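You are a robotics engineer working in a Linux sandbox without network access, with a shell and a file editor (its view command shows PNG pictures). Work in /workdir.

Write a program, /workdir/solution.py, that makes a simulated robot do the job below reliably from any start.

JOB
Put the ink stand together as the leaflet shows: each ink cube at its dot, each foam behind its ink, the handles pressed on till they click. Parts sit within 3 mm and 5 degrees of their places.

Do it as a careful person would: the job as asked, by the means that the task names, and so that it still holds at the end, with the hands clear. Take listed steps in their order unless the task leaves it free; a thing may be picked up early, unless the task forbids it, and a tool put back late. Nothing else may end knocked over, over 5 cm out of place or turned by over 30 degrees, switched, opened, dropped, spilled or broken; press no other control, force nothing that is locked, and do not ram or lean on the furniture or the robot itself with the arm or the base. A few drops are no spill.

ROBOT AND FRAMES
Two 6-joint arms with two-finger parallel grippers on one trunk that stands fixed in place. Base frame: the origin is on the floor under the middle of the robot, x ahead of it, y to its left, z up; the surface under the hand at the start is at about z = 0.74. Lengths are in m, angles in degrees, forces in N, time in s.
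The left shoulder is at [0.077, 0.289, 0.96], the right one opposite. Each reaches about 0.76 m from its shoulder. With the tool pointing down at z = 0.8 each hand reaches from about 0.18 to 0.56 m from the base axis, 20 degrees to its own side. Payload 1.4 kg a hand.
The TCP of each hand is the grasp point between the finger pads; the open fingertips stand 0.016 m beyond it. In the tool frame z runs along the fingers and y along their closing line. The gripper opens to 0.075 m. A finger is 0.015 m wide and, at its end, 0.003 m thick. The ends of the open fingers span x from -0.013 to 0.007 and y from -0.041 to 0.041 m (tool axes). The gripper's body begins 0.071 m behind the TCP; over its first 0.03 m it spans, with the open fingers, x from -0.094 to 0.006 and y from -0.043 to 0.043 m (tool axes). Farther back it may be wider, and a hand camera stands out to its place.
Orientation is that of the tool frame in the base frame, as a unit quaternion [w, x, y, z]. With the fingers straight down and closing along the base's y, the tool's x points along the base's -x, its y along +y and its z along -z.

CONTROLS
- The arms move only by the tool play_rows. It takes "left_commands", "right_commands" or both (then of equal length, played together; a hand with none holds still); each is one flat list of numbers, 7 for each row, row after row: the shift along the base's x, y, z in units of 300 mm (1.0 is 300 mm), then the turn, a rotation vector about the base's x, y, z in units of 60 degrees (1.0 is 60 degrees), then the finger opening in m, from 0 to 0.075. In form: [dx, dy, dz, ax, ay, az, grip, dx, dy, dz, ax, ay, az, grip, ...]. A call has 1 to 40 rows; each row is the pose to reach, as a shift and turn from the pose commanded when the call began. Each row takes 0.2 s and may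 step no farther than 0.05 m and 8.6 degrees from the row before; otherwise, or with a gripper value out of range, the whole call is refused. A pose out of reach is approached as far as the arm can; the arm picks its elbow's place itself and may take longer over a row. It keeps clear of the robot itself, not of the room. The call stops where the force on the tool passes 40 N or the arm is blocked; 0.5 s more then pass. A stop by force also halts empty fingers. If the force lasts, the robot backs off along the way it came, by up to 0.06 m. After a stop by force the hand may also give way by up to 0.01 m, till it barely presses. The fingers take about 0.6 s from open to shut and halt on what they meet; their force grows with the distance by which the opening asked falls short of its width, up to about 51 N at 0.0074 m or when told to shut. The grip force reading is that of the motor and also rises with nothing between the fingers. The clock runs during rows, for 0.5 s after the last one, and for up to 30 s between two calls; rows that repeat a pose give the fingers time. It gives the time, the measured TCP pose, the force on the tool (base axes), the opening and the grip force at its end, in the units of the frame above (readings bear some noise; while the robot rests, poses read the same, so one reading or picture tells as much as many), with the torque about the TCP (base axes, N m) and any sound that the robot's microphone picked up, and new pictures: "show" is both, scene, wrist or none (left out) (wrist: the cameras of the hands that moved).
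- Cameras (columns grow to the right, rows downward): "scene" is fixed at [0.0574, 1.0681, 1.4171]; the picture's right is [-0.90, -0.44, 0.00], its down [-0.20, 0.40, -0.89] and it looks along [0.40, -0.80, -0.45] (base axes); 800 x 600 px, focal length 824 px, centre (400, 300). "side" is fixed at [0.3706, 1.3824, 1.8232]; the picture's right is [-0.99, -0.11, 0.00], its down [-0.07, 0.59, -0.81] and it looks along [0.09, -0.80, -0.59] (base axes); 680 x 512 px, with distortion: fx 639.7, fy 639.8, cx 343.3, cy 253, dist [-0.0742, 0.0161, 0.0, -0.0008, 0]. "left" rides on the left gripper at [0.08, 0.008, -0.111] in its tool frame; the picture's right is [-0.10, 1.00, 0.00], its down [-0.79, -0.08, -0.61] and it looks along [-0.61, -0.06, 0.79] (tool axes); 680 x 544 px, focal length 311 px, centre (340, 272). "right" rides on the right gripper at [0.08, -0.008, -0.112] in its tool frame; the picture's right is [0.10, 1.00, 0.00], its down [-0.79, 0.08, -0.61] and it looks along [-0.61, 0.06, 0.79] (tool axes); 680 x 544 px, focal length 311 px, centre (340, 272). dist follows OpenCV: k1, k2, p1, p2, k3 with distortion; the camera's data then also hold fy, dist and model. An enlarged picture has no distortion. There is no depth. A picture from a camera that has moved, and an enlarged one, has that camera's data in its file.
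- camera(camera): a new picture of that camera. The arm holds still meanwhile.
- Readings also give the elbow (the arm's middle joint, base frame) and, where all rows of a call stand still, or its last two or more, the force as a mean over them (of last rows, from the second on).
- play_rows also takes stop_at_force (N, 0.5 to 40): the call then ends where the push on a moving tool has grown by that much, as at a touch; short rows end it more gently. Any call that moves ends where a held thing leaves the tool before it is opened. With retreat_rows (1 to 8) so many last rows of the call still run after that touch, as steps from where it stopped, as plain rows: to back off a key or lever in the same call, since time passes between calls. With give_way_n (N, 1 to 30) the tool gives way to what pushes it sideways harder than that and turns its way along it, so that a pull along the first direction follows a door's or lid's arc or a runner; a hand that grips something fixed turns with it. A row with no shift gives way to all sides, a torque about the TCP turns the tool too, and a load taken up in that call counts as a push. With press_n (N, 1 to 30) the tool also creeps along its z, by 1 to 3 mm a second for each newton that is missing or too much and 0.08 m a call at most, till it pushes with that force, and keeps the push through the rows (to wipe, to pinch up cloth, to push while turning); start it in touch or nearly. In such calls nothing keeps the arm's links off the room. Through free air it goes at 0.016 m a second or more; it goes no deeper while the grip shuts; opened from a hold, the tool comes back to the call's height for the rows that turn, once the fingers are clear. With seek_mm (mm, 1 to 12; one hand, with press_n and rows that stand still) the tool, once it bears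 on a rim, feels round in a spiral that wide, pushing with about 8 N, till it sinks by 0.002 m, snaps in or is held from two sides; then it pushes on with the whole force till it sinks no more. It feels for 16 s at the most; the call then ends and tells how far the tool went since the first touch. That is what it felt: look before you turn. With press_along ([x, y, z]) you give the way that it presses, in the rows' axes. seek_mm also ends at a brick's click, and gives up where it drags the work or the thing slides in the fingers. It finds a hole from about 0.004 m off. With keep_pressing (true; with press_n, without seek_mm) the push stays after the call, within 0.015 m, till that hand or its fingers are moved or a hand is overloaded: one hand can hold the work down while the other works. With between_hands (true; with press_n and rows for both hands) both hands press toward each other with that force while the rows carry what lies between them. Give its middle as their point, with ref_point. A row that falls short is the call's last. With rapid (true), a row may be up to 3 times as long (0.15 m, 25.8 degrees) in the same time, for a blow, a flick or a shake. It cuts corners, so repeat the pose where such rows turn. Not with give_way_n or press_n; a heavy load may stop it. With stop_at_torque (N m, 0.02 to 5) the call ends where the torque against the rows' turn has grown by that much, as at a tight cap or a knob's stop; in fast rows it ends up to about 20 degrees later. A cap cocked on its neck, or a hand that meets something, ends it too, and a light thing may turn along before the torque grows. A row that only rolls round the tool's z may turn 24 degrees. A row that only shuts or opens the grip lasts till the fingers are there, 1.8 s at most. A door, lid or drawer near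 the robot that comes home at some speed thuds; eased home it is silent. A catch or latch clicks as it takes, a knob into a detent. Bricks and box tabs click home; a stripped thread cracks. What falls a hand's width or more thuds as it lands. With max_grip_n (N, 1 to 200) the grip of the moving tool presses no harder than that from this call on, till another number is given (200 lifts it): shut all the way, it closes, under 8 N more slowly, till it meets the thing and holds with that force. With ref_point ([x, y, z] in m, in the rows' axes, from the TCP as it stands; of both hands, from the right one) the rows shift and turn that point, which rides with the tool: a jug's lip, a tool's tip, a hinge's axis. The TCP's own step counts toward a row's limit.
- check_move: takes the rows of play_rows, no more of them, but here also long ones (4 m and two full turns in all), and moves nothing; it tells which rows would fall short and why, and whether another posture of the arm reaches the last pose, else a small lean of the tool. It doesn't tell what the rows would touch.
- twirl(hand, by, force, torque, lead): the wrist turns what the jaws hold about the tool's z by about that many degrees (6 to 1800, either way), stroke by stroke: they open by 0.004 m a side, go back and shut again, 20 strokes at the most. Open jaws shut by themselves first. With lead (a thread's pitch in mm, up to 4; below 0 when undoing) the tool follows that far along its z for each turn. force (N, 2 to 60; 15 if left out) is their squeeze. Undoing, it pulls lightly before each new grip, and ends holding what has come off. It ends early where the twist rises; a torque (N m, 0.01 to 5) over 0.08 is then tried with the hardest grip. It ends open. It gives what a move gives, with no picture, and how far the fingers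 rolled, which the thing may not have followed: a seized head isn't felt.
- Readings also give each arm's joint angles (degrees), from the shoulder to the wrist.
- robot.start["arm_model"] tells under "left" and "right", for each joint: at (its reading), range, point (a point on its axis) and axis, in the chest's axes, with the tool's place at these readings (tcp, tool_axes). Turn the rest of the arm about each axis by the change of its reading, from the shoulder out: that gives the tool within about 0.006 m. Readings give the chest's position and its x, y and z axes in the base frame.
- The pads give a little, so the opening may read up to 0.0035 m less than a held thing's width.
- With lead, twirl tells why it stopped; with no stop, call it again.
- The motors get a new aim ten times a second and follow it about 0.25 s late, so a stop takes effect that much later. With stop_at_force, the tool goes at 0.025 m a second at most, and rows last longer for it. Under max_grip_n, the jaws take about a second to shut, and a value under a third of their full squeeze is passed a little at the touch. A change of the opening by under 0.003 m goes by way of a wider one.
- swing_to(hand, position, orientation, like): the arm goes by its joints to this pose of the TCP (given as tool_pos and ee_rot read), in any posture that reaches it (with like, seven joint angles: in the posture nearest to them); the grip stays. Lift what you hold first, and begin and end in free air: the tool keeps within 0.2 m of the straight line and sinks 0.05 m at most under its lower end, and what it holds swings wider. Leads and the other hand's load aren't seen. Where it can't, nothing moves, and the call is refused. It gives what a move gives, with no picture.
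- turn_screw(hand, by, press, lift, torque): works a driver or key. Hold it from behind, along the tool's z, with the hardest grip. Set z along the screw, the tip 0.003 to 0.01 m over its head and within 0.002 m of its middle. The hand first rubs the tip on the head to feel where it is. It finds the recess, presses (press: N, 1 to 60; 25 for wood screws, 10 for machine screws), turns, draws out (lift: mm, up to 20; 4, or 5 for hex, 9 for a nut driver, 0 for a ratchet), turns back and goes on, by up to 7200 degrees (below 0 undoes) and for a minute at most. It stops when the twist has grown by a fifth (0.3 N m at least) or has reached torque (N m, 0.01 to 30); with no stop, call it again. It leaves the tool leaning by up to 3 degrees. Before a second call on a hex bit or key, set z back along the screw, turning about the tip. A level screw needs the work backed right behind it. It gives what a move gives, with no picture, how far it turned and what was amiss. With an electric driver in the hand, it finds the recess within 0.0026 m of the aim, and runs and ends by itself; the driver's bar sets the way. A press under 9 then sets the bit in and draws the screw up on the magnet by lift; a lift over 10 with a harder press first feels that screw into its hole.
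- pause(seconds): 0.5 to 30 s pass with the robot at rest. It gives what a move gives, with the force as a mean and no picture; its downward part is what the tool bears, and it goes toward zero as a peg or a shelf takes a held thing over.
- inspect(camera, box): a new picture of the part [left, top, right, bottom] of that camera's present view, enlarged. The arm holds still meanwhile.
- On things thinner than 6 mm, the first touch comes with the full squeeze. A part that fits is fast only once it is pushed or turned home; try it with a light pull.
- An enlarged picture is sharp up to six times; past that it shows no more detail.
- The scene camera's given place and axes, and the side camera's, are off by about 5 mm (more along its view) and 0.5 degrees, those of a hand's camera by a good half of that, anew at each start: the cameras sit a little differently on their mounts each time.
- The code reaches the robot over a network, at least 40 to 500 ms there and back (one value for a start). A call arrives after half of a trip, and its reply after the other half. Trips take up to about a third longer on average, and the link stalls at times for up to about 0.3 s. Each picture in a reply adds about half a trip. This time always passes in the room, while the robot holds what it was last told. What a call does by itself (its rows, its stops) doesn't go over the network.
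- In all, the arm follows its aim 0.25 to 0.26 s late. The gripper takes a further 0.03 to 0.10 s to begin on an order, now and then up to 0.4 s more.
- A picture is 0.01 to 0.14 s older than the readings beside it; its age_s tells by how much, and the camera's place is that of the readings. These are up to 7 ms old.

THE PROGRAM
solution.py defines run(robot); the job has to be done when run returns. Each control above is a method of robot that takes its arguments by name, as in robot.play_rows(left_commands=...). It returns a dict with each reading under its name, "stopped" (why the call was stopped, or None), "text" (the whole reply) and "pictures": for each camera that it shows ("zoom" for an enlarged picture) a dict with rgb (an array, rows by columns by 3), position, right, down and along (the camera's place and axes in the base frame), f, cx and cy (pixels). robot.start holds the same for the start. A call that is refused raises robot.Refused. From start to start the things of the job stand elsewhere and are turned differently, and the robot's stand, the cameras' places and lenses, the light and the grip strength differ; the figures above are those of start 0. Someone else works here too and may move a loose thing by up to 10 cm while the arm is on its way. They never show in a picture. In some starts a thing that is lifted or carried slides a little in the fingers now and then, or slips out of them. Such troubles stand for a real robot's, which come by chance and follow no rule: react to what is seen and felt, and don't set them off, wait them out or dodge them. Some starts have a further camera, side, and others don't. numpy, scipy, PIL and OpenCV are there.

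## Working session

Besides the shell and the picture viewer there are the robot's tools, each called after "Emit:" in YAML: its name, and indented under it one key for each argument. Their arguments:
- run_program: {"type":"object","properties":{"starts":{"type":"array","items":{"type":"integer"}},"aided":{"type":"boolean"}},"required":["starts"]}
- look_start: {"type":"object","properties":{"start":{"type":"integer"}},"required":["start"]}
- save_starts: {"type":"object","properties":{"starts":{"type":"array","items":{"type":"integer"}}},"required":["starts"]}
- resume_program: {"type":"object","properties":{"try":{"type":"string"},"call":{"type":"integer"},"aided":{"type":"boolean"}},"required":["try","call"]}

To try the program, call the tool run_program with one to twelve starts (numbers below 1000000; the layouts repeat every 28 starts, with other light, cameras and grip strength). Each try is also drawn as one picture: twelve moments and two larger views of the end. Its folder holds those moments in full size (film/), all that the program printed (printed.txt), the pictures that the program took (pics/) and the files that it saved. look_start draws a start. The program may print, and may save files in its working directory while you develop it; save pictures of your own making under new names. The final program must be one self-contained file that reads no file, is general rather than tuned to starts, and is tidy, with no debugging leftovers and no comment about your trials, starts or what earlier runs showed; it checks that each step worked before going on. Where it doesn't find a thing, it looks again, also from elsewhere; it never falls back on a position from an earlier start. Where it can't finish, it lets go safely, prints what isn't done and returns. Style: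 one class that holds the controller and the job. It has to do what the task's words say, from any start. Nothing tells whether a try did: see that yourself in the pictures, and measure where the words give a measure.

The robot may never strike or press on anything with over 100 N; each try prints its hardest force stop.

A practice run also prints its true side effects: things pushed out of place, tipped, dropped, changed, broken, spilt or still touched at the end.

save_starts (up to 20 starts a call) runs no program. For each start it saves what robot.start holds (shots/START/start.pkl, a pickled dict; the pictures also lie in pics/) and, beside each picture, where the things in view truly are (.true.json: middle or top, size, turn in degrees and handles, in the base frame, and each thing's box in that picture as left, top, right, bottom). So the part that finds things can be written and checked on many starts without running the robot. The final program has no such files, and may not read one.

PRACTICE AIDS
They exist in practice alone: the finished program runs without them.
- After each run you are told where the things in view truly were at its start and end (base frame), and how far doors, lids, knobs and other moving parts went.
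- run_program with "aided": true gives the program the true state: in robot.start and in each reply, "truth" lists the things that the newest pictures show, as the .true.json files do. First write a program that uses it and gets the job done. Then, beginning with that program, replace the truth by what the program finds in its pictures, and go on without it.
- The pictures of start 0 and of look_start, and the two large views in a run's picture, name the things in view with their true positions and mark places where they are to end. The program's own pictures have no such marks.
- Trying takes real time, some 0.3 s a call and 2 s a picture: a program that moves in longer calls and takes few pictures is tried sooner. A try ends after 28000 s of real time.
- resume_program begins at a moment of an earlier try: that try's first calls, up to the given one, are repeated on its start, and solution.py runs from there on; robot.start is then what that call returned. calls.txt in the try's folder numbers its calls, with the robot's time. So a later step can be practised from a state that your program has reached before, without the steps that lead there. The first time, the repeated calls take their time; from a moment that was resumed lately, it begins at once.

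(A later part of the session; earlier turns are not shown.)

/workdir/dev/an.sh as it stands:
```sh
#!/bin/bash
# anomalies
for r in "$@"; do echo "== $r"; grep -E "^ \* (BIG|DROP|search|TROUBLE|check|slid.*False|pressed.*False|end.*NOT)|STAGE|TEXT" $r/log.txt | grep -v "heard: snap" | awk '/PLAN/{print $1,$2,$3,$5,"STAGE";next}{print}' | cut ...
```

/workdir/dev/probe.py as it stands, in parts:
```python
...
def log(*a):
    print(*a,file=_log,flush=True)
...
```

Emit:
run_program:
  starts: [135,136,137,138,139,140,141,142,143,144,145,146]

```text
start 135: the program ran to its end; ended at 643 s after 473 calls; force stops 0; side effects: none; picture: runs/030_start135/film.png
truly, at the start (base frame, m): beech upright middle [0.49, 0.195, 0.785], turned -90.0 degrees; beech upright middle [0.49, 0.275, 0.785], turned -90.0 degrees; well bar middle [0.605, 0.227, 0.765], turned -90.0 degrees; mint green ink cube middle [0.47, -0.248, 0.76], turned -90.0 degrees; mint green blending foam middle [0.535, -0.316, 0.756], turned -90.0 degrees; teal ink cube middle [0.464, -0.329, 0.76], turned -108.0 degrees; teal blending foam middle [0.547, -0.198, 0.756], turned 96.0 degrees; blue ink cube middle [0.47, -0.18, 0.76], turned -90.0 degrees; blue blending foam middle [0.535, -0.248, 0.756], turned -90.0 degrees; beech handle middle [0.601, -0.193, 0.78], turned 36.0 degrees; beech handle middle [0.6, -0.248, 0.78], turned -90.0 degrees; beech handle middle [0.6, -0.316, 0.78], turned -90.0 degrees; ink stand base middle [0.492, -0.005, 0.76], turned -90.0 degrees; ink project board middle [0.565, -0.005, 0.751], turned -90.0 degrees
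truly, at the end (base frame, m): beech upright middle [0.527, -0.107, 0.793], turned -90.0 degrees; beech upright middle [0.527, 0.097, 0.793], turned -90.0 degrees; well bar middle [0.527, -0.004, 0.822], turned -90.0 degrees; mint green ink cube middle [0.461, 0.055, 0.772], turned -90.0 degrees; mint green blending foam middle [0.528, 0.057, 0.83], turned -60.0 degrees; teal ink cube middle [0.46, -0.005, 0.772], turned -89.0 degrees; teal blending foam middle [0.526, -0.003, 0.83], turned 148.0 degrees; blue ink cube middle [0.46, -0.065, 0.772], turned -90.0 degrees; blue blending foam middle [0.527, -0.063, 0.83], turned -90.0 degrees; beech handle middle [0.528, 0.057, 0.87], turned 51.0 degrees; beech handle middle [0.526, -0.003, 0.87], turned -60.0 degrees; beech handle middle [0.527, -0.063, 0.87], turned -90.0 degrees; teal tea towel middle [0.507, 0.507, 0.749], its own corners [[0.405, 0.629, 0.741], [0.416, 0.385, 0.741], [0.596, 0.382, 0.742], [0.607, 0.627, 0.741]], 53% lying open; ink stand base middle [0.492, -0.005, 0.76], turned -90.0 degrees
The ink stand is together.

start 136: the program ran to its end; ended at 561 s after 439 calls; force stops 0; side effects: none; picture: runs/030_start136/film.png
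truly, at the start (base frame, m): beech upright middle [0.49, 0.195, 0.785], turned -90.0 degrees; beech upright middle [0.49, 0.275, 0.785], turned -90.0 degrees; well bar middle [0.605, 0.227, 0.765], turned -90.0 degrees; mint green ink cube middle [0.47, -0.248, 0.76], turned -90.0 degrees; mint green blending foam middle [0.552, -0.327, 0.756], turned -84.0 degrees; teal ink cube middle [0.47, -0.316, 0.76], turned -90.0 degrees; teal blending foam middle [0.55, -0.167, 0.756], turned -144.0 degrees; blue ink cube middle [0.47, -0.18, 0.76], turned -90.0 degrees; blue blending foam middle [0.535, -0.248, 0.756], turned -90.0 degrees; beech handle middle [0.6, -0.18, 0.78], turned -90.0 degrees; beech handle middle [0.6, -0.248, 0.78], turned -90.0 degrees; beech handle middle [0.6, -0.316, 0.78], turned -90.0 degrees; ink stand base middle [0.492, -0.005, 0.76], turned -90.0 degrees; ink project board middle [0.565, -0.005, 0.751], turned -90.0 degrees
truly, at the end (base frame, m): beech upright middle [0.527, -0.107, 0.793], turned -90.0 degrees; beech upright middle [0.527, 0.097, 0.793], turned -90.0 degrees; well bar middle [0.527, -0.005, 0.822], turned -90.0 degrees; mint green ink cube middle [0.459, 0.056, 0.772], turned -90.0 degrees; mint green blending foam middle [0.528, 0.056, 0.83], turned -69.0 degrees; teal ink cube middle [0.46, -0.005, 0.772], turned -90.0 degrees; teal blending foam middle [0.527, -0.004, 0.83], turned 172.0 degrees; blue ink cube middle [0.46, -0.064, 0.772], turned -89.0 degrees; blue blending foam middle [0.527, -0.064, 0.83], turned -91.0 degrees; beech handle middle [0.528, 0.056, 0.87], turned -60.0 degrees; beech handle middle [0.527, -0.004, 0.87], turned -75.0 degrees; beech handle middle [0.527, -0.064, 0.87], turned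 -90.0 degrees; teal tea towel middle [0.506, 0.507, 0.749], its own corners [[0.404, 0.629, 0.741], [0.416, 0.385, 0.741], [0.596, 0.383, 0.742], [0.606, 0.628, 0.741]], 53% lying open; ink stand base middle [0.492, -0.005, 0.76], turned -90.0 degrees
The ink stand is together.

start 137: the program ran to its end; ended at 543 s after 433 calls; force stops 0; side effects: none; picture: runs/030_start137/film.png
truly, at the start (base frame, m): beech upright middle [0.49, 0.195, 0.785], turned -90.0 degrees; beech upright middle [0.49, 0.275, 0.785], turned -90.0 degrees; well bar middle [0.605, 0.227, 0.765], turned -90.0 degrees; mint green ink cube middle [0.47, -0.248, 0.76], turned -90.0 degrees; mint green blending foam middle [0.535, -0.316, 0.756], turned -90.0 degrees; teal ink cube middle [0.47, -0.316, 0.76], turned -90.0 degrees; teal blending foam middle [0.535, -0.18, 0.756], turned -90.0 degrees; blue ink cube middle [0.47, -0.18, 0.76], turned -90.0 degrees; blue blending foam middle [0.535, -0.248, 0.756], turned -90.0 degrees; beech handle middle [0.592, -0.191, 0.78], turned 83.0 degrees; beech handle middle [0.6, -0.248, 0.78], turned -90.0 degrees; beech handle middle [0.6, -0.316, 0.78], turned -90.0 degrees; ink stand base middle [0.492, -0.005, 0.76], turned -90.0 degrees; ink project board middle [0.565, -0.005, 0.751], turned -90.0 degrees
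truly, at the end (base frame, m): beech upright middle [0.527, -0.107, 0.793], turned -90.0 degrees; beech upright middle [0.528, 0.098, 0.793], turned -90.0 degrees; well bar middle [0.528, -0.004, 0.822], turned -90.0 degrees; mint green ink cube middle [0.46, 0.055, 0.772], turned -90.0 degrees; mint green blending foam middle [0.529, 0.057, 0.83], turned -60.0 degrees; teal ink cube middle [0.459, -0.005, 0.772], turned -90.0 degrees; teal blending foam middle [0.529, -0.004, 0.83], turned -135.0 degrees; blue ink cube middle [0.461, -0.064, 0.772], turned -90.0 degrees; blue blending foam middle [0.528, -0.064, 0.83], turned -75.0 degrees; beech handle middle [0.529, 0.057, 0.87], turned 98.0 degrees; beech handle middle [0.529, -0.004, 0.87], turned -60.0 degrees; beech handle middle [0.528, -0.064, 0.87], turned -75.0 degrees; teal tea towel middle [0.507, 0.507, 0.749], its own corners [[0.405, 0.629, 0.741], [0.416, 0.385, 0.741], [0.596, 0.382, 0.742], [0.607, 0.627, 0.741]], 53% lying open; ink stand base middle [0.492, -0.005, 0.76], turned -90.0 degrees
The ink stand is together.

start 138: the program ran to its end; ended at 575 s after 443 calls; force stops 0; side effects: none; picture: runs/030_start138/film.png
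truly, at the start (base frame, m): beech upright middle [0.49, 0.145, 0.785], turned -90.0 degrees; beech upright middle [0.49, 0.225, 0.785], turned -90.0 degrees; well bar middle [0.605, 0.177, 0.765], turned -90.0 degrees; mint green ink cube middle [0.457, -0.303, 0.76], turned -168.0 degrees; mint green blending foam middle [0.524, -0.386, 0.756], turned -172.0 degrees; teal ink cube middle [0.47, -0.366, 0.76], turned -90.0 degrees; teal blending foam middle [0.535, -0.23, 0.756], turned -90.0 degrees; blue ink cube middle [0.47, -0.23, 0.76], turned -90.0 degrees; blue blending foam middle [0.535, -0.298, 0.756], turned -90.0 degrees; beech handle middle [0.6, -0.23, 0.78], turned -90.0 degrees; beech handle middle [0.6, -0.298, 0.78], turned -90.0 degrees; beech handle middle [0.62, -0.382, 0.78], turned -76.0 degrees; ink stand base middle [0.492, -0.055, 0.76], turned -90.0 degrees; ink project board middle [0.565, -0.055, 0.751], turned -90.0 degrees
truly, at the end (base frame, m): beech upright middle [0.527, -0.157, 0.793], turned -90.0 degrees; beech upright middle [0.527, 0.047, 0.793], turned -90.0 degrees; well bar middle [0.527, -0.055, 0.822], turned -90.0 degrees; mint green ink cube middle [0.46, 0.006, 0.772], turned -180.0 degrees; mint green blending foam middle [0.528, 0.006, 0.83], turned -156.0 degrees; teal ink cube middle [0.46, -0.054, 0.772], turned -90.0 degrees; teal blending foam middle [0.527, -0.053, 0.83], turned -149.0 degrees; blue ink cube middle [0.46, -0.115, 0.772], turned -90.0 degrees; blue blending foam middle [0.528, -0.114, 0.83], turned -90.0 degrees; beech handle middle [0.528, 0.006, 0.87], turned -75.0 degrees; beech handle middle [0.527, -0.053, 0.87], turned -75.0 degrees; beech handle middle [0.528, -0.114, 0.87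], turned -75.0 degrees; teal tea towel middle [0.507, 0.457, 0.749], its own corners [[0.404, 0.579, 0.741], [0.416, 0.335, 0.741], [0.596, 0.333, 0.742], [0.606, 0.578, 0.741]], 53% lying open; ink stand base middle [0.492, -0.055, 0.76], turned -90.0 degrees
The ink stand is together.

start 139: the program ran to its end; ended at 658 s after 473 calls; force stops 0; side effects: none; picture: runs/030_start139/film.png
truly, at the start (base frame, m): beech upright middle [0.49, 0.195, 0.785], turned -90.0 degrees; beech upright middle [0.49, 0.275, 0.785], turned -90.0 degrees; well bar middle [0.605, 0.227, 0.765], turned -90.0 degrees; mint green ink cube middle [0.47, -0.248, 0.76], turned -90.0 degrees; mint green blending foam middle [0.535, -0.316, 0.756], turned -90.0 degrees; teal ink cube middle [0.47, -0.316, 0.76], turned -90.0 degrees; teal blending foam middle [0.526, -0.198, 0.756], turned -28.0 degrees; blue ink cube middle [0.47, -0.18, 0.76], turned -90.0 degrees; blue blending foam middle [0.535, -0.248, 0.756], turned -90.0 degrees; beech handle middle [0.6, -0.18, 0.78], turned -90.0 degrees; beech handle middle [0.6, -0.248, 0.78], turned -90.0 degrees; beech handle middle [0.6, -0.316, 0.78], turned -90.0 degrees; ink stand base middle [0.492, -0.005, 0.76], turned -90.0 degrees; ink project board middle [0.565, -0.005, 0.751], turned -90.0 degrees
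truly, at the end (base frame, m): beech upright middle [0.527, -0.107, 0.793], turned -90.0 degrees; beech upright middle [0.527, 0.097, 0.793], turned -90.0 degrees; well bar middle [0.526, -0.006, 0.822], turned -90.0 degrees; mint green ink cube middle [0.459, 0.055, 0.772], turned -90.0 degrees; mint green blending foam middle [0.528, 0.053, 0.83], turned -76.0 degrees; teal ink cube middle [0.46, -0.004, 0.772], turned -89.0 degrees; teal blending foam middle [0.527, -0.006, 0.83], turned -4.0 degrees; blue ink cube middle [0.46, -0.066, 0.772], turned -90.0 degrees; blue blending foam middle [0.525, -0.067, 0.83], turned -88.0 degrees; beech handle middle [0.528, 0.053, 0.87], turned -75.0 degrees; beech handle middle [0.527, -0.006, 0.87], turned -60.0 degrees; beech handle middle [0.525, -0.067, 0.87], turned -76.0 degrees; teal tea towel middle [0.506, 0.507, 0.749], its own corners [[0.404, 0.629, 0.741], [0.416, 0.385, 0.741], [0.596, 0.383, 0.742], [0.606, 0.628, 0.741]], 53% lying open; ink stand base middle [0.492, -0.005, 0.76], turned -90.0 degrees
The ink stand is together.

start 140: the program ran to its end; ended at 574 s after 438 calls; force stops 0; side effects: none; picture: runs/030_start140/film.png
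truly, at the start (base frame, m): beech upright middle [0.49, 0.245, 0.785], turned -90.0 degrees; beech upright middle [0.49, 0.325, 0.785], turned -90.0 degrees; well bar middle [0.605, 0.277, 0.765], turned -90.0 degrees; mint green ink cube middle [0.47, -0.198, 0.76], turned -90.0 degrees; mint green blending foam middle [0.535, -0.266, 0.756], turned -90.0 degrees; teal ink cube middle [0.47, -0.266, 0.76], turned -90.0 degrees; teal blending foam middle [0.535, -0.13, 0.756], turned -90.0 degrees; blue ink cube middle [0.488, -0.122, 0.76], turned -89.0 degrees; blue blending foam middle [0.535, -0.198, 0.756], turned -90.0 degrees; beech handle middle [0.6, -0.13, 0.78], turned -90.0 degrees; beech handle middle [0.6, -0.198, 0.78], turned -90.0 degrees; beech handle middle [0.603, -0.253, 0.78], turned 138.0 degrees; ink stand base middle [0.492, 0.045, 0.76], turned -90.0 degrees; ink project board middle [0.565, 0.045, 0.751], turned -90.0 degrees
truly, at the end (base frame, m): beech upright middle [0.527, -0.057, 0.793], turned -90.0 degrees; beech upright middle [0.527, 0.147, 0.793], turned -90.0 degrees; well bar middle [0.526, 0.046, 0.822], turned -90.0 degrees; mint green ink cube middle [0.459, 0.105, 0.772], turned -90.0 degrees; mint green blending foam middle [0.526, 0.107, 0.83], turned -48.0 degrees; teal ink cube middle [0.461, 0.045, 0.772], turned -90.0 degrees; teal blending foam middle [0.527, 0.047, 0.83], turned -122.0 degrees; blue ink cube middle [0.461, -0.015, 0.772], turned -90.0 degrees; blue blending foam middle [0.525, -0.013, 0.83], turned -75.0 degrees; beech handle middle [0.526, 0.107, 0.87], turned -90.0 degrees; beech handle middle [0.527, 0.047, 0.87], turned -60.0 degrees; beech handle middle [0.525, -0.013, 0.87], turned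 153.0 degrees; teal tea towel middle [0.506, 0.557, 0.749], its own corners [[0.404, 0.679, 0.741], [0.416, 0.435, 0.741], [0.596, 0.433, 0.742], [0.606, 0.678, 0.741]], 53% lying open; ink stand base middle [0.492, 0.045, 0.76], turned -90.0 degrees
The ink stand is together.

start 141: the program ran to its end; ended at 686 s after 429 calls; force stops 0; side effects: none; picture: runs/030_start141/film.png
truly, at the start (base frame, m): beech upright middle [0.49, 0.245, 0.785], turned -90.0 degrees; beech upright middle [0.49, 0.325, 0.785], turned -90.0 degrees; well bar middle [0.605, 0.277, 0.765], turned -90.0 degrees; mint green ink cube middle [0.47, -0.198, 0.76], turned -90.0 degrees; mint green blending foam middle [0.535, -0.266, 0.756], turned -90.0 degrees; teal ink cube middle [0.476, -0.257, 0.76], turned -17.0 degrees; teal blending foam middle [0.535, -0.13, 0.756], turned -90.0 degrees; blue ink cube middle [0.47, -0.13, 0.76], turned -90.0 degrees; blue blending foam middle [0.535, -0.198, 0.756], turned -90.0 degrees; beech handle middle [0.6, -0.13, 0.78], turned -90.0 degrees; beech handle middle [0.589, -0.183, 0.78], turned -127.0 degrees; beech handle middle [0.6, -0.266, 0.78], turned -90.0 degrees; ink stand base middle [0.492, 0.045, 0.76], turned -90.0 degrees; ink project board middle [0.565, 0.045, 0.751], turned -90.0 degrees
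truly, at the end (base frame, m): beech upright middle [0.527, -0.057, 0.793], turned -90.0 degrees; beech upright middle [0.528, 0.147, 0.793], turned -90.0 degrees; well bar middle [0.528, 0.045, 0.822], turned -90.0 degrees; mint green ink cube middle [0.46, 0.105, 0.772], turned -90.0 degrees; mint green blending foam middle [0.529, 0.106, 0.83], turned -42.0 degrees; teal ink cube middle [0.461, 0.045, 0.772], turned -1.0 degrees; teal blending foam middle [0.528, 0.046, 0.83], turned -124.0 degrees; blue ink cube middle [0.461, -0.015, 0.772], turned -90.0 degrees; blue blending foam middle [0.528, -0.015, 0.83], turned -45.0 degrees; beech handle middle [0.529, 0.106, 0.87], turned -45.0 degrees; beech handle middle [0.528, 0.046, 0.87], turned -113.0 degrees; beech handle middle [0.528, -0.015, 0.87], turned -75.0 degrees; teal tea towel middle [0.507, 0.557, 0.749], its own corners [[0.405, 0.679, 0.741], [0.416, 0.435, 0.741], [0.596, 0.432, 0.742], [0.607, 0.677, 0.741]], 53% lying open; ink stand base middle [0.492, 0.045, 0.76], turned -90.0 degrees
The ink stand is together.

start 142: the program ran to its end; ended at 570 s after 425 calls; force stops 0; side effects: none; picture: runs/030_start142/film.png
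truly, at the start (base frame, m): beech upright middle [0.49, 0.245, 0.785], turned -90.0 degrees; beech upright middle [0.49, 0.325, 0.785], turned -90.0 degrees; well bar middle [0.605, 0.277, 0.765], turned -90.0 degrees; mint green ink cube middle [0.47, -0.198, 0.76], turned -90.0 degrees; mint green blending foam middle [0.535, -0.266, 0.756], turned -90.0 degrees; teal ink cube middle [0.47, -0.266, 0.76], turned -90.0 degrees; teal blending foam middle [0.535, -0.13, 0.756], turned -90.0 degrees; blue ink cube middle [0.47, -0.13, 0.76], turned -90.0 degrees; blue blending foam middle [0.535, -0.198, 0.756], turned -90.0 degrees; beech handle middle [0.611, -0.145, 0.78], turned 79.0 degrees; beech handle middle [0.6, -0.198, 0.78], turned -90.0 degrees; beech handle middle [0.592, -0.251, 0.78], turned -1.0 degrees; ink stand base middle [0.492, 0.045, 0.76], turned -90.0 degrees; ink project board middle [0.565, 0.045, 0.751], turned -90.0 degrees
truly, at the end (base frame, m): beech upright middle [0.527, -0.057, 0.793], turned -90.0 degrees; beech upright middle [0.527, 0.147, 0.793], turned -90.0 degrees; well bar middle [0.528, 0.045, 0.822], turned -90.0 degrees; mint green ink cube middle [0.459, 0.106, 0.772], turned -90.0 degrees; mint green blending foam middle [0.529, 0.106, 0.83], turned -59.0 degrees; teal ink cube middle [0.46, 0.046, 0.772], turned -90.0 degrees; teal blending foam middle [0.528, 0.046, 0.83], turned -106.0 degrees; blue ink cube middle [0.46, -0.015, 0.772], turned -90.0 degrees; blue blending foam middle [0.526, -0.014, 0.83], turned -90.0 degrees; beech handle middle [0.529, 0.106, 0.87], turned 124.0 degrees; beech handle middle [0.528, 0.046, 0.87], turned -60.0 degrees; beech handle middle [0.526, -0.014, 0.87], turned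 -1.0 degrees; teal tea towel middle [0.507, 0.557, 0.749], its own corners [[0.405, 0.679, 0.741], [0.416, 0.435, 0.741], [0.596, 0.432, 0.742], [0.607, 0.677, 0.741]], 53% lying open; ink stand base middle [0.492, 0.045, 0.76], turned -90.0 degrees
The ink stand is together.

start 143: the program ran to its end; ended at 559 s after 385 calls; force stops 0; side effects: none; picture: runs/030_start143/film.png
truly, at the start (base frame, m): beech upright middle [0.49, 0.245, 0.785], turned -90.0 degrees; beech upright middle [0.49, 0.325, 0.785], turned -90.0 degrees; well bar middle [0.605, 0.277, 0.765], turned -90.0 degrees; mint green ink cube middle [0.47, -0.198, 0.76], turned -90.0 degrees; mint green blending foam middle [0.535, -0.266, 0.756], turned -90.0 degrees; teal ink cube middle [0.483, -0.267, 0.76], turned 167.0 degrees; teal blending foam middle [0.535, -0.13, 0.756], turned -90.0 degrees; blue ink cube middle [0.47, -0.13, 0.76], turned -90.0 degrees; blue blending foam middle [0.535, -0.198, 0.756], turned -90.0 degrees; beech handle middle [0.59, -0.116, 0.78], turned 134.0 degrees; beech handle middle [0.6, -0.198, 0.78], turned -90.0 degrees; beech handle middle [0.6, -0.266, 0.78], turned -90.0 degrees; ink stand base middle [0.492, 0.045, 0.76], turned -90.0 degrees; ink project board middle [0.565, 0.045, 0.751], turned -90.0 degrees
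truly, at the end (base frame, m): beech upright middle [0.528, -0.057, 0.793], turned -90.0 degrees; beech upright middle [0.528, 0.147, 0.793], turned -90.0 degrees; well bar middle [0.528, 0.045, 0.822], turned -90.0 degrees; mint green ink cube middle [0.459, 0.106, 0.772], turned -90.0 degrees; mint green blending foam middle [0.529, 0.107, 0.83], turned -60.0 degrees; teal ink cube middle [0.46, 0.046, 0.772], turned -180.0 degrees; teal blending foam middle [0.528, 0.047, 0.83], turned -101.0 degrees; blue ink cube middle [0.46, -0.015, 0.772], turned -90.0 degrees; blue blending foam middle [0.528, -0.014, 0.83], turned -90.0 degrees; beech handle middle [0.529, 0.107, 0.87], turned 164.0 degrees; beech handle middle [0.528, 0.047, 0.87], turned -75.0 degrees; beech handle middle [0.528, -0.014, 0.87], turned -60.0 degrees; teal tea towel middle [0.507, 0.557, 0.749], its own corners [[0.405, 0.679, 0.741], [0.416, 0.435, 0.741], [0.596, 0.432, 0.742], [0.607, 0.677, 0.741]], 53% lying open; ink stand base middle [0.492, 0.045, 0.76], turned -90.0 degrees; ink project board middle [0.565, 0.045, 0.751], turned -90.0 degrees
The ink stand is together.

start 144: the program ran to its end; ended at 567 s after 447 calls; force stops 0; side effects: none; picture: runs/030_start144/film.png
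truly, at the start (base frame, m): beech upright middle [0.49, 0.245, 0.785], turned -90.0 degrees; beech upright middle [0.49, 0.325, 0.785], turned -90.0 degrees; well bar middle [0.605, 0.277, 0.765], turned -90.0 degrees; mint green ink cube middle [0.482, -0.193, 0.76], turned -118.0 degrees; mint green blending foam middle [0.535, -0.266, 0.756], turned -90.0 degrees; teal ink cube middle [0.47, -0.266, 0.76], turned -90.0 degrees; teal blending foam middle [0.553, -0.148, 0.756], turned 5.0 degrees; blue ink cube middle [0.47, -0.13, 0.76], turned -90.0 degrees; blue blending foam middle [0.535, -0.198, 0.756], turned -90.0 degrees; beech handle middle [0.6, -0.13, 0.78], turned -90.0 degrees; beech handle middle [0.593, -0.209, 0.78], turned -36.0 degrees; beech handle middle [0.6, -0.266, 0.78], turned -90.0 degrees; ink stand base middle [0.492, 0.045, 0.76], turned -90.0 degrees; ink project board middle [0.565, 0.045, 0.751], turned -90.0 degrees
truly, at the end (base frame, m): beech upright middle [0.528, -0.057, 0.793], turned -90.0 degrees; beech upright middle [0.527, 0.147, 0.793], turned -90.0 degrees; well bar middle [0.527, 0.046, 0.822], turned -90.0 degrees; mint green ink cube middle [0.461, 0.104, 0.772], turned -90.0 degrees; mint green blending foam middle [0.527, 0.107, 0.83], turned -57.0 degrees; teal ink cube middle [0.46, 0.045, 0.772], turned -90.0 degrees; teal blending foam middle [0.526, 0.047, 0.83], turned 6.0 degrees; blue ink cube middle [0.461, -0.015, 0.772], turned -90.0 degrees; blue blending foam middle [0.527, -0.013, 0.83], turned -91.0 degrees; beech handle middle [0.527, 0.107, 0.87], turned -45.0 degrees; beech handle middle [0.526, 0.047, 0.87], turned -21.0 degrees; beech handle middle [0.527, -0.013, 0.87], turned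 -60.0 degrees; teal tea towel middle [0.507, 0.557, 0.749], its own corners [[0.405, 0.679, 0.741], [0.416, 0.435, 0.741], [0.596, 0.432, 0.742], [0.607, 0.677, 0.741]], 53% lying open; ink stand base middle [0.492, 0.045, 0.76], turned -90.0 degrees
Trying again: the foam doesn't show in the hand.
The ink stand is together.

start 145: the program ran to its end; ended at 739 s after 489 calls; force stops 0; side effects: none; picture: runs/030_start145/film.png
truly, at the start (base frame, m): beech upright middle [0.49, 0.295, 0.785], turned -90.0 degrees; beech upright middle [0.49, 0.375, 0.785], turned -90.0 degrees; well bar middle [0.605, 0.327, 0.765], turned -90.0 degrees; mint green ink cube middle [0.483, -0.161, 0.76], turned -72.0 degrees; mint green blending foam middle [0.535, -0.216, 0.756], turned -90.0 degrees; teal ink cube middle [0.47, -0.216, 0.76], turned -90.0 degrees; teal blending foam middle [0.535, -0.08, 0.756], turned -90.0 degrees; blue ink cube middle [0.47, -0.08, 0.76], turned -90.0 degrees; blue blending foam middle [0.535, -0.148, 0.756], turned -90.0 degrees; beech handle middle [0.6, -0.08, 0.78], turned -90.0 degrees; beech handle middle [0.6, -0.148, 0.78], turned -90.0 degrees; beech handle middle [0.6, -0.216, 0.78], turned -90.0 degrees; ink stand base middle [0.492, 0.095, 0.76], turned -90.0 degrees; ink project board middle [0.565, 0.095, 0.751], turned -90.0 degrees
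truly, at the end (base frame, m): beech upright middle [0.527, -0.007, 0.793], turned -90.0 degrees; beech upright middle [0.527, 0.197, 0.793], turned -90.0 degrees; well bar middle [0.527, 0.095, 0.822], turned -90.0 degrees; mint green ink cube middle [0.46, 0.154, 0.772], turned -91.0 degrees; mint green blending foam middle [0.529, 0.156, 0.83], turned -98.0 degrees; teal ink cube middle [0.461, 0.095, 0.772], turned -90.0 degrees; teal blending foam middle [0.528, 0.097, 0.83], turned -107.0 degrees; blue ink cube middle [0.46, 0.035, 0.772], turned -89.0 degrees; blue blending foam middle [0.528, 0.037, 0.83], turned -35.0 degrees; beech handle middle [0.529, 0.156, 0.87], turned -90.0 degrees; beech handle middle [0.528, 0.097, 0.87], turned -60.0 degrees; beech handle middle [0.528, 0.037, 0.87], turned -75.0 degrees; ink stand base middle [0.492, 0.095, 0.76], turned -90.0 degrees; teal tea towel middle [0.507, 0.607, 0.749], its own corners [[0.405, 0.729, 0.741], [0.416, 0.485, 0.741], [0.596, 0.482, 0.742], [0.607, 0.727, 0.741]], 53% lying open; ink project board middle [0.565, 0.095, 0.751], turned -90.0 degrees
The ink stand is together.

start 146: the program ran to its end; ended at 534 s after 410 calls; force stops 0; side effects: none; picture: runs/030_start146/film.png
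truly, at the start (base frame, m): beech upright middle [0.49, 0.245, 0.785], turned -90.0 degrees; beech upright middle [0.49, 0.325, 0.785], turned -90.0 degrees; well bar middle [0.605, 0.277, 0.765], turned -90.0 degrees; mint green ink cube middle [0.47, -0.198, 0.76], turned -90.0 degrees; mint green blending foam middle [0.55, -0.273, 0.756], turned -163.0 degrees; teal ink cube middle [0.47, -0.266, 0.76], turned -90.0 degrees; teal blending foam middle [0.535, -0.13, 0.756], turned -90.0 degrees; blue ink cube middle [0.47, -0.13, 0.76], turned -90.0 degrees; blue blending foam middle [0.535, -0.198, 0.756], turned -90.0 degrees; beech handle middle [0.6, -0.13, 0.78], turned -90.0 degrees; beech handle middle [0.6, -0.181, 0.78], turned -27.0 degrees; beech handle middle [0.6, -0.266, 0.78], turned -90.0 degrees; ink stand base middle [0.492, 0.045, 0.76], turned -90.0 degrees; ink project board middle [0.565, 0.045, 0.751], turned -90.0 degrees
truly, at the end (base frame, m): beech upright middle [0.527, -0.057, 0.793], turned -90.0 degrees; beech upright middle [0.527, 0.147, 0.793], turned -90.0 degrees; well bar middle [0.526, 0.046, 0.822], turned -90.0 degrees; mint green ink cube middle [0.459, 0.106, 0.772], turned -90.0 degrees; mint green blending foam middle [0.527, 0.105, 0.83], turned -134.0 degrees; teal ink cube middle [0.46, 0.046, 0.772], turned -89.0 degrees; teal blending foam middle [0.527, 0.047, 0.83], turned -67.0 degrees; blue ink cube middle [0.461, -0.015, 0.772], turned -90.0 degrees; blue blending foam middle [0.527, -0.013, 0.83], turned -89.0 degrees; beech handle middle [0.527, 0.105, 0.87], turned -45.0 degrees; beech handle middle [0.527, 0.047, 0.87], turned -12.0 degrees; beech handle middle [0.527, -0.013, 0.87], turned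 -60.0 degrees; teal tea towel middle [0.507, 0.557, 0.749], its own corners [[0.405, 0.679, 0.741], [0.416, 0.435, 0.741], [0.596, 0.432, 0.742], [0.607, 0.677, 0.741]], 53% lying open; ink stand base middle [0.492, 0.045, 0.76], turned -90.0 degrees
The ink stand is together.
```

```bash
cd /workdir/runs; ../dev/an.sh 030_start* | grep -v -E "STAGE|NOT PLACED|check" ; python3 - <<'E'
import re,glob,numpy as np
S={}
for f in sorted(glob.glob('029_start*/log.txt')+glob.glob('030_start*/log.txt')):
    kind=None;cnt={}
    for l in open(f):
        if l.startswith('ADVANCE'): kind=l.split()[1]
        m=re.match(r' \* (slid|pressed \w+|end \w+ placed) \[(\S+) (\S+) (\S+) \|',l)
        if m and 'False' not in l:
            k=(kind,m.group(1));i=cnt.get(k,0);cnt[k]=i+1
            S.setdefault(k+(i,),[]).append([float(m.group(j)) for j in (2,3,4)])
for k,v in S.items():
    v=np.array(v);print(k,len(v),v.mean(0).round(2),v.std(0).round(2),np.linalg.norm(v[:,:2],axis=1).max().round(1))
E
```

```text
== 030_start135
 * slid [2.3 -1.7 12.8 | -0.1 -0.7 -0.2] False 
 * pressed handle [1.8 -1.6 2.8 | -0.4 0.2 -0.2] False
== 030_start136
== 030_start137
 * BIG held foam [-3.1 0.3 4.7 | -0.0 -1.0 0.0] (567.5 -337.1 769.5 | -30.1 -0.0 0.2) look60
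 * BIG held foam [2.3 -0.5 -4.1 | 0.4 0.5 -0.2] (561.3 -271.6 751.8 | -15.2 0.5 -0.6) look75
 * BIG held foam [-3.6 0.4 4.8 | 0.0 -1.9 -0.0] (566.1 -270.8 766.1 | -14.9 -0.7 -0.3) look76
== 030_start138
 * slid [-1.0 -1.2 3.8 | 0.1 -0.2 0.3] False 0.967
== 030_start139
 * slid [-0.2 2.2 10.8 | -0.0 0.4 0.2] False 
 * slid [1.7 0.2 10.4 | 0.2 -0.8 -0.0] False 
 * slid [1.3 -1.0 10.5 | -0.1 -0.3 -0.2] False 
 * pressed handle [3.5 1.8 0.1 | 0.6 -1.0 -0.1] False
== 030_start140
 * BIG moved cube [-6.5 64.1 -0.0 | -0.0 -0.0 -3.0] (459.2 -147.0 749.0 | -3.1 -0.0 0.0) look11
 * BIG moved upright [5.2 5.7 0.0 | -0.0 0.0 -5.4] (492.8 237.5 751.0 | -2.8 0.0 0.0) look21
 * BIG moved upright [-6.5 -5.9 0.0 | -0.0 0.0 3.3] (486.3 231.5 751.0 | 0.5 0.0 -0.0) look23
== 030_start141
 * slid [1.7 5.8 10.0 | 1.1 -1.2 -0.0] False 
 * BIG held upright [6.0 0.3 6.0 | -0.3 2.9 -0.2] (488.8 229.2 762.7 | -0.0 3.9 0.2) look31
== 030_start142
 * BIG held upright [4.0 0.4 -1.6 | -0.3 3.6 0.9] (529.6 134.9 780.1 | -1.4 3.5 0.6) look35
 * slid [2.3 0.8 11.1 | -0.2 -1.1 0.7] False 
 * slid [1.8 -0.4 11.7 | -0.2 -0.8 -0.2] False 
 * slid [1.6 -0.4 11.9 | 0.0 -0.0 -0.2] False 
 * BIG held upright [0.5 -0.0 5.9 | -0.7 2.3 -0.0] (532.4 135.5 766.5 | -0.3 3.0 0.8) look41
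== 030_start143
== 030_start144
 * BIG held upright [5.8 0.2 13.9 | -0.1 -0.6 -0.1] (485.9 243.7 759.1 | 0.2 0.3 0.0) look26
 * slid [2.5 -1.0 11.1 | 0.9 -1.4 -0.1] False 
 * TROUBLE the foam doesn't show in the hand
== 030_start145
 * BIG held upright [1.4 -1.1 8.5 | 1.1 -0.3 0.7] (546.6 169.5 781.7 | -0.6 -0.8 -1.0) look41
== 030_start146
 * BIG moved foam [-70.0 -20.4 -0.0 | -0.0 -0.0 0.0] (463.1 -147.8 749.0 | -0.0 0.0 -0.0) look11
 * BIG held foam [-4.1 0.9 2.3 | -3.2 -0.8 2.7] (552.8 -267.6 749.8 | -29.9 1.5 4.1) look54
('cube', 'slid', 0) 24 [0.5  0.07 2.75] [0.52 0.41 1.51] 1.3
('cube', 'end cube placed', 0) 24 [0.51 0.08 0.  ] [0.52 0.52 0.  ] 1.3
('cube', 'slid', 1) 24 [0.73 0.34 2.23] [0.37 0.39 1.41] 1.5
('cube', 'end cube placed', 1) 24 [0.44 0.35 0.  ] [0.46 0.45 0.  ] 1.5
('cube', 'slid', 2) 24 [0.47 0.6  1.75] [0.45 0.33 1.53] 1.7
('cube', 'end cube placed', 2) 24 [0.26 0.33 0.  ] [0.56 0.59 0.  ] 1.8
('upright', 'slid', 0) 24 [-0.36 -0.35  0.8 ] [0.84 0.29 0.69] 3.0
('upright', 'end upright placed', 0) 24 [-0.19 -0.31  0.  ] [0.28 0.27 0.  ] 0.9
('upright', 'slid', 1) 23 [-0.04 -0.1   0.57] [0.53 0.29 0.79] 1.3
('upright', 'end upright placed', 1) 24 [-0.11 -0.17  0.  ] [0.34 0.34 0.  ] 1.1
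('bar', 'slid', 0) 24 [-0.23 -0.65  0.49] [0.48 0.89 0.69] 2.8
('bar', 'end bar placed', 0) 24 [-0.27 -0.3   0.  ] [0.46 0.47 0.  ] 1.5
('foam', 'slid', 0) 24 [0.36 0.87 0.92] [0.51 0.53 0.68] 1.8
('foam', 'end foam placed', 0) 24 [0.77 1.12 0.  ] [0.79 0.59 0.  ] 2.2
('foam', 'slid', 1) 24 [0.23 0.8  1.26] [0.47 0.47 0.75] 1.8
('foam', 'end foam placed', 1) 24 [0.34 0.9  0.  ] [0.73 0.49 0.  ] 1.9
('foam', 'slid', 2) 24 [0.28 0.3  1.43] [0.52 0.62 0.96] 1.5
('foam', 'end foam placed', 2) 24 [0.57 0.34 0.  ] [0.6  0.75 0.  ] 1.8
('handle', 'pressed dauber', 0) 24 [0.53 1.05 0.57] [0.62 0.54 0.15] 1.8
('handle', 'end dauber placed', 0) 24 [0.95 1.18 0.  ] [0.62 0.67 0.  ] 2.1
('handle', 'slid', 0) 2 [0.55 1.1  0.55] [0.55 0.3  0.15] 1.4
('handle', 'end dauber placed', 1) 24 [0.52 1.26 0.  ] [0.71 0.35 0.  ] 2.1
('handle', 'pressed dauber', 1) 24 [0.04 1.02 0.71] [0.82 0.56 0.18] 1.7
('handle', 'end dauber placed', 2) 24 [0.59 0.51 0.  ] [0.65 0.68 0.  ] 2.0
('handle', 'pressed dauber', 2) 21 [0.33 0.55 0.68] [0.8  0.63 0.22] 1.7
```

```bash
cd /workdir/dev; sed -n 200,347p model.py
```

```text
def body(kind, pose, blind=0.5 * MM):
    """A thing in the room; it hides what lies behind it, and blind farther round."""
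    return Record(kind=kind, shape=SHAPES[kind], pose=pose, blind=blind, rides=False)


def gripper(tool, opening):
    """The two fingers and the palm."""
    fingers = [Record(shape=FINGERS[side], pose=tool @ frame(side * opening / 2 * Y), blind=2.0 * MM, rides=True)
               for side in (-1, 1)]
    return [*fingers, Record(shape=PALM, pose=tool, blind=2.0 * MM, rides=True)]


def placed_solids(bodies):
    """The convex solids of bodies in the outer frame: corners, planes and a bounding box each."""
    out = []
    for item in bodies:
        for piece in item.shape.solids:
            points, normals = apply(item.pose, piece.points), piece.planes[:, :3] @ item.pose[:3, :3].T
            out.append(Record(points=points, normals=normals, low=points.min(0), high=points.max(0),
                              levels=piece.planes[:, 3] - normals @ item.pose[:3, 3]))
    return out


def clearance(firsts, seconds, enough=0.03):
    """A lower bound of the distance between two sets of placed solids, up to enough."""
    least = enough
    if not seconds:
        return least
    low, high = np.array([b.low for b in seconds]), np.array([b.high for b in seconds])
    for a in firsts:
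        boxes = np.maximum(low - a.high, a.low - high).max(1)
        for index in np.flatnonzero(boxes < least):
            b = seconds[index]
            least = min(least, max(boxes[index], (b.points @ a.normals.T + a.levels).min(0).max(),
                                   (a.points @ b.normals.T + b.levels).min(0).max()))
    return least


# ---------------------------------------------------------------- arms

# The elbow keeps this far from straight (degrees); the joints' stiffness counts only in proportion.
LEAST_BEND = 24.0
STIFFNESS = np.array([80, 80, 110, 60, 10, 10])


def arm_geometry(model, chest):
    """Lengths, joint zeros and ranges of an arm, from the robot's own model of it."""
    used = [0, 1, 3, 4, 5, 6]
    point, axis = np.array(model["point"])[used] + chest, unit(np.array(model["axis"])[used])
    tool = frame(np.array(model["tcp"]) + chest)
    tool[:3, :3] = Rotation.from_matrix(np.array(model["tool_axes"]).T).as_matrix()
    wrist = point[5] + axis[5] * np.dot(point[4] - point[5], axis[5])
    upper, fore, link = np.linalg.norm(np.diff([*point[1:4], wrist], axis=0), axis=1)
    arm = Record(foot=np.r_[point[0, :2], point[1, 2]], offset=np.linalg.norm((point[1] - point[0])[:2]),
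                 upper=upper, fore=fore, link=link, wrist=apply(inv(tool), wrist), zero=np.zeros(6),
                 sign=np.ones(6), limits=np.array(model["range"], float)[used])
    arm.sign = np.sign(np.sum(posture(arm, tool).jacobian[3:].T * axis, 1))
    arm.zero = np.array(model["at"])[used] - posture(arm, tool).joints
    arm.limits[2, 0] = arm.zero[2] + LEAST_BEND
    return arm


def posture(arm, tool):
    """Joint angles for a tool pose, their least distance from a limit, and the Jacobian."""
    wrist, along = apply(tool, arm.wrist), tool[:3, 2]
    out = unit((wrist - arm.foot) * (1, 1, 0))
    side = np.array([-out[1], out[0], 0])
    link = unit(along - np.dot(along, side) * side)
    shoulder, knuckle = arm.foot + arm.offset * out, wrist - arm.link * link
    span = knuckle - shoulder
    cosine = (span @ span - arm.upper ** 2 - arm.fore ** 2) / (2 * arm.upper * arm.fore)
    bend = np.arccos(np.clip(cosine, -1, 1))
    rise = np.arctan2(span @ out, span[2]) - np.arctan2(arm.fore * np.sin(bend),
                                                        arm.upper + arm.fore * np.cos(bend))
    elbow = shoulder + arm.upper * (np.sin(rise) * out + np.cos(rise) * Z)
    hinge = np.dot(link, out) * Z - link[2] * out
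    angles = [-np.arctan2(out[1], out[0]), rise, bend, np.arctan2(link @ out, link[2]) % (2 * np.pi) - rise - bend,
              np.arcsin(np.clip(along @ side, -1, 1)), np.arctan2(-tool[:3, 1] @ hinge, -tool[:3, 0] @ hinge)]
    joints = np.degrees(angles) * arm.sign + arm.zero
    margin = np.minimum(joints - arm.limits[:, 0], arm.limits[:, 1] - joints).min() - 100 * max(cosine - 1, 0)
    axes = np.array([-Z, side, side, side, hinge, -along]) * arm.sign[:, None]
    levers = tool[:3, 3] - np.array([arm.foot, shoulder, elbow, knuckle, wrist, wrist])
    return Record(joints=joints, margin=margin, side=side, jacobian=np.c_[np.cross(axes, levers), axes].T)


def tool_at(arm, joints):
    turn, rise, bend, nod, tilt, roll = (joints - arm.zero) * arm.sign
    return (frame(arm.foot, -turn) @ frame(arm.offset * X, 0, rise) @ frame(arm.upper * Z, 0, bend)
            @ frame(arm.fore * Z, 0, nod) @ frame(arm.link * Z, 0, 0, -tilt) @ frame(yaw=-roll) @ frame(-arm.wrist))


def within_reach(arm, tool, margin=8.0):
    """The pose, leaning as much farther outward as the arm needs to reach it with a margin."""
    outward = np.r_[0, 0, 0, -posture(arm, tool).side]
    options = [moved(tool, outward * np.radians(lean)) for lean in range(0, 50, 2)]
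    return max(options, key=lambda pose: min(posture(arm, pose).margin, margin))


def eased(between, pace):
    """Poses between(0 < part <= 1) that start and end gently, at most pace m apart."""
    marks = [between(part) for part in np.linspace(0, 1, 9)]
    steps = np.array([gap(a, b) for a, b in zip(marks, marks[1:])])
    longest = max(np.linalg.norm(steps[:, :3], axis=1).max(), 0.27 * np.linalg.norm(steps[:, 3:], axis=1).max())
    count = int(np.ceil(1.5 * 8 * longest / pace + 1e-6))
    parts = np.arange(1, count + 1) / count
    return [between(part) for part in parts ** 2 * (3 - 2 * parts)]


def straight(start, end, pace=0.03):
    step = gap(start, end)
    return eased(lambda part: moved(start, part * step), pace)


def swung(arm, start, end, pace=0.034):
    first, last = posture(arm, start).joints, posture(arm, end).joints
    return eased(lambda part: tool_at(arm, first + part * (last - first)), pace)[:-1] + [end]


def distance(first, second):
    """How far apart two poses are, counting a turn as the way of a point 0.15 m off."""
    step = gap(first, second)
    return np.linalg.norm(np.r_[step[:3], 0.15 * step[3:]])


def error_terms(arm, tool):
    """How each likely cause of error puts the tool off its reading, by one standard deviation.

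    The causes are the joints' zeros, their sag, the seat of the hand and the seat of the arm.
    """
    jacobian = posture(arm, tool).jacobian
    hand = np.kron(np.eye(2), tool[:3, :3])
    seat = np.eye(6)
    seat[:3, 3:] = np.cross(np.eye(3), tool[:3, 3] - arm.foot).T
    return np.hstack([jacobian * np.radians(2), jacobian * jacobian[2] * np.radians(2),
                      hand * spread(6, 2.5), seat * spread((15, 15, 6), 1.2)])


def yielding(arm, tool, point):
    """How the tool gives way while a point on it is pushed up by a unit length."""
    jacobian, lever = posture(arm, tool).jacobian, tool[:3, :3] @ point
    step = jacobian @ (jacobian.T @ np.r_[Z, np.cross(lever, Z)] / STIFFNESS)
    return step / (step[:3] + np.cross(step[3:], lever))[2]


def pointing(position, yaw=0.0, lean=0.0):
    """A tool pose with the fingers down, leaning by so many degrees toward the yaw's direction."""
    return frame(position, yaw, 180 - lean)
```

```bash
cd /workdir/runs; awk '/^ADVANCE foam/{c++} c==2' 030_start143/log.txt | cut -c1-170 | sed -n '14,45p'; echo ......; awk '/^ADVANCE handle/{c++} c==1' 030_start143/log.txt | cut -c1-170 | sed -n '18,60p'
```

```text
  play#239 t=363.4 r n=5 read 529.0 -131.7 795.3 lag [-1.8 -0.2 -4.9 | -0.2 0.4 -0.0] op 31.3 F [-1.9, 0.2, -2.3] 
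look58 #241 r cpu=0.4 surprise [-0.0 -0.1 -0.5 | -0.1 0.0 -0.0] boa0.91/56 bas0.84/130 sto0.76/46 cub0.70/37 cub0.70/23 cub0.41/22 upr0.92/14 upr0.46/9 bar0.81/33 foa0.93
     held foam [-0.2 -0.1 0.2 | 0.1 -0.0 -0.1] (523.6 -172.6 770.0 | 14.1 -0.7 -1.1) look58
  play#242 t=368.5 r n=16 read 521.9 47.4 875.6 lag [0.3 0.3 3.5 | 0.2 -0.1 0.2] op 31.3 F [-0.2, -0.7, -0.1] 
look59 #244 r cpu=0.4 surprise [0.8 -1.1 0.4 | -0.1 0.1 -0.2] boa0.95/78 bas0.83/82 sto0.84/157 cub0.97/44 cub0.99/48 upr0.62/21 bar0.78/377 foa0.99/56 foa0.95/57 han0.86
     held foam [-0.1 0.0 0.2 | -0.0 -0.0 0.0] (521.5 2.9 849.2 | -0.8 -0.2 0.2) look59
  play#245 t=370.9 r n=3 read 520.7 48.4 860.6 lag [0.7 0.1 0.3 | 0.0 0.1 0.1] op 31.3 F [1.1, 1.2, -0.7] 
look60 #247 r cpu=0.5 surprise [0.0 -0.1 -0.4 | 0.1 -0.0 0.0] boa0.90/72 bas0.79/96 sto0.83/150 cub1.00/52 cub0.99/48 upr1.00/9 upr0.77/27 bar0.74/340 foa0.99/44 foa0.81/
     moved upright [-0.4 -1.1 -0.0 | -0.0 0.0 -0.1] (521.1 104.8 759.0 | -1.0 0.0 0.0) look60
     held foam [-0.2 0.0 0.2 | -0.0 -0.1 0.0] (520.4 3.7 833.8 | -0.8 0.0 0.1) look60
  play#248 t=373.9 r n=5 read 519.7 47.7 855.2 lag [-0.3 -0.9 -0.9 | 0.1 0.1 0.1] op 31.3 F [1.0, 0.6, 0.7] 
  play#249 t=375.8 r n=6 read 520.6 50.2 860.6 lag [0.5 0.9 2.9 | 0.2 -0.2 0.1] op 31.3 F [-1.3, -0.9, 0.3] 
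  play#250 t=377.5 r n=5 read 519.4 48.1 856.0 lag [-0.4 -0.5 -0.0 | -0.0 0.0 -0.0] op 31.3 F [-4.7, -3.0, -1.3] 
   down x3 [0.5 0.7 1.1]
  play#251 t=379.2 r n=5 read 519.9 48.7 851.6 lag [1.0 0.8 6.1 | 0.5 -0.5 0.1] op 31.3 F [-8.2, -6.2, 1.6] 
look61 #253 r cpu=0.4 surprise [-0.7 0.6 1.0 | -0.1 -0.1 0.1] boa0.90/72 bas0.82/109 sto0.84/143 cub0.99/57 cub1.00/48 upr0.88/16 upr0.76/29 bar0.72/322 foa1.00/33 foa0.9
     held foam [0.1 -0.0 -0.2 | 0.1 0.1 -0.1] (518.7 4.1 826.0 | -0.8 -0.2 -0.2) look61
 * slid [-0.5 0.6 2.9 | -0.2 -0.2 0.1] True 0.964
  play#254 t=381.3 r n=1 read 520.7 48.9 852.5 lag [0.8 0.2 0.9 | 0.1 -0.2 -0.1] op 31.3 F [1.3, 0.2, -0.3] 
  play#255 t=382.4 r n=1 read 520.7 50.1 852.9 lag [0.8 1.4 1.3 | 0.3 -0.5 -0.1] op 46.4 F [1.1, 2.1, 0.1] {'max_grip_n': 200}
  play#256 t=383.9 r n=4 read 519.9 49.8 872.7 lag [-1.0 -0.0 -2.1 | -0.1 0.3 0.1] op 46.4 F [-2.7, -1.7, -0.1] 
look62 #258 r cpu=1.2 surprise [-0.4 0.2 -1.0 | 0.0 -0.0 -0.1] boa0.89/82 bas0.78/88 sto0.82/156 cub0.98/46 cub0.57/48 upr0.73/24 bar0.78/370 foa1.00/33 foa0.85/63
     moved cube [1.1 -0.1 0.0 | 0.0 0.0 0.1] (454.5 65.9 761.0 | -0.6 0.0 0.0) look62
     moved bar [1.3 0.2 -0.0 | -0.0 -0.0 0.0] (520.7 3.8 816.0 | -0.8 0.0 -0.0) look62
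     moved foam [1.1 -0.2 0.0 | 0.0 0.0 -0.0] (522.3 65.0 823.0 | -0.7 0.0 0.0) look62
     moved foam [1.0 1.8 0.0 | 0.0 0.0 -0.0] (520.4 5.4 823.0 | -0.8 0.0 -0.0) look62
 * end foam placed [-0.3 1.6 0.0 | 0.0 0.0 -0.0] 0.85 cpu=6
......
  play#306 t=453.2 r n=3 read 521.2 106.4 909.5 lag [-0.3 -1.0 2.5 | 0.1 -0.1 -0.0] op 19.1 F [-1.2, -1.9, 0.4] 
look75 #308 r cpu=0.4 surprise [-0.5 0.7 0.2 | 0.0 0.0 0.2] boa1.00/100 bas0.93/28 sto0.88/245 cub1.00/14 upr0.74/35 bar0.85/225 foa0.74/45 foa0.85/41 han0.85/116
     held handle [0.1 -0.0 -0.3 | -0.0 0.1 0.0] (521.0 65.8 847.7 | 0.1 0.1 -0.0) look75
  play#309 t=456.1 r n=5 read 522.1 106.3 904.9 lag [-0.3 -0.5 0.8 | -0.1 0.1 0.1] op 19.1 F [0.8, 0.2, 0.3] 
   down x1 [ 0.3 -0.1 -0.6]
look76 #311 r cpu=0.3 surprise [-0.0 -0.2 -0.2 | 0.0 0.0 0.1] boa1.00/101 bas0.83/30 sto0.85/245 cub1.00/19 upr0.77/35 bar0.83/221 foa0.72/42 foa0.92/43 han0.89/116
     held handle [-0.0 -0.0 0.1 | 0.0 -0.3 -0.0] (522.0 65.3 842.9 | -0.4 -0.0 0.1) look76
   TEXT 312 heard: snap
  play#312 t=458.8 r n=5 read 522.1 106.9 900.0 lag [0.5 0.9 4.8 | 0.4 -0.6 0.1] op 19.1 F [-1.2, -1.5, 0.1] 
look77 #314 r cpu=0.3 surprise [0.5 -0.5 0.3 | 0.1 0.0 -0.0] boa0.97/101 bas0.87/36 sto0.87/242 cub1.00/24 upr0.83/50 bar0.81/235 foa0.83/51 dau0.79/161
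     held dauber [0.1 0.0 -0.2 | -0.0 0.2 0.0] (522.7 65.5 823.4 | -0.4 -0.2 0.2) look77
 * pressed dauber [1.0 1.5 0.4 | 0.2 -0.2 0.5] True
  play#315 t=460.7 r n=1 read 522.4 106.9 900.1 lag [0.3 0.0 0.1 | 0.1 0.0 0.1] op 19.1 F [-2.9, -2.0, 0.2] 
  play#316 t=461.6 r n=1 read 522.5 106.9 900.0 lag [0.4 0.0 0.0 | 0.1 0.0 0.1] op 34.2 F [-1.7, -1.3, 0.4] {'max_grip_n': 200}
  play#317 t=463.7 r n=7 read 522.3 106.4 936.6 lag [-0.4 0.1 -3.5 | -0.4 0.2 -0.1] op 34.2 F [2.3, 1.8, 0.9] 
look78 #319 r cpu=0.6 surprise [-0.2 -0.3 -0.6 | -0.1 0.0 -0.2] boa1.00/79 bas0.87/21 sto0.81/176 upr0.91/47 bar0.88/211 foa0.96/28 dau0.85/200
     moved cube [1.0 -0.3 -0.0 | -0.0 0.0 -0.1] (453.6 65.4 761.0 | -0.6 -0.0 0.0) look78
     moved dauber [1.2 1.8 0.0 | -0.0 -0.0 0.0] (522.9 65.8 823.0 | -0.9 0.0 -0.0) look78
 * end dauber placed [1.3 1.7 0.0 | -0.0 -0.0 0.1] 0.85 cpu=5
```

```bash
cd /workdir/runs; cat > ../dev/t50.py <<'E'
import re,glob,sys,numpy as np
S={}
def nums(s): return np.array([float(x) for x in re.findall(r'-?\d+\.\d+',s)])
for f in sorted(sum([glob.glob(p+'_start*/log.txt') for p in sys.argv[1:]],[])):
    L=open(f).read().split('\n');kind=None
    for i,l in enumerate(L):
        if l.startswith('ADVANCE'): kind=l.split()[1]
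        if (l.startswith(' * slid') or l.startswith(' * pressed')) and 'True' in l:
            j=max(k for k in range(i) if L[k].startswith('   down'))
            miss=nums(L[j].split('[')[1])[:3]
            rd=lambda s:nums(s.split('read')[1])[:3]
            p0=rd(L[j-1]) if 'read' in L[j-1] else None
            if p0 is None: continue
            pl=[k for k in range(j,i) if L[k].startswith('  play')]
            if len(pl)!=1: continue
            p1=rd(L[pl[0]]);lk=[k for k in range(pl[0],i) if L[k].startswith('look')][0]
            sur=nums(L[lk].split('surprise')[1])[:3]
            off=nums(l.split('[')[1])[:3]
            nx=[k for k in range(i,i+8) if L[k].startswith('  play')]
            e=[k for k in range(i,len(L)) if L[k].startswith(' * end')][0]
            end=nums(L[e].split('[')[1])[:3]
            hand=L[pl[0]].split()[2]
            S.setdefault((kind,hand),[]).append(np.r_[-miss[:2],(p1-p0)[:2],sur[:2],off[:2],(rd(L[nx[0]])-p1)[:2],(rd(L[nx[1]])-rd(L[nx[0]]))[:2],(end-off)[:2]])
np.set_printoptions(linewidth=200,suppress=True)
print('at down | push read | surprise | off | ease | open | end-off')
for k,v in S.items():
    v=np.array(v);print(k,len(v));print('  ',*v.mean(0).round(2).reshape(-1,2));print('  ',*v.std(0).round(2).reshape(-1,2))
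E
python3 ../dev/t50.py 029 030
```

```text
at down | push read | surprise | off | ease | open | end-offTraceback (most recent call last):
  File "/workdir/runs/../dev/t50.py", line 27, in <module>
    v=np.array(v);print(k,len(v));print('  ',*v.mean(0).round(2).reshape(-1,2));print('  ',*v.std(0).round(2).reshape(-1,2))
ValueError: setting an array element with a sequence. The requested array has an inhomogeneous shape after 1 dimensions. The detected shape was (69,) + inhomogeneous part.
```

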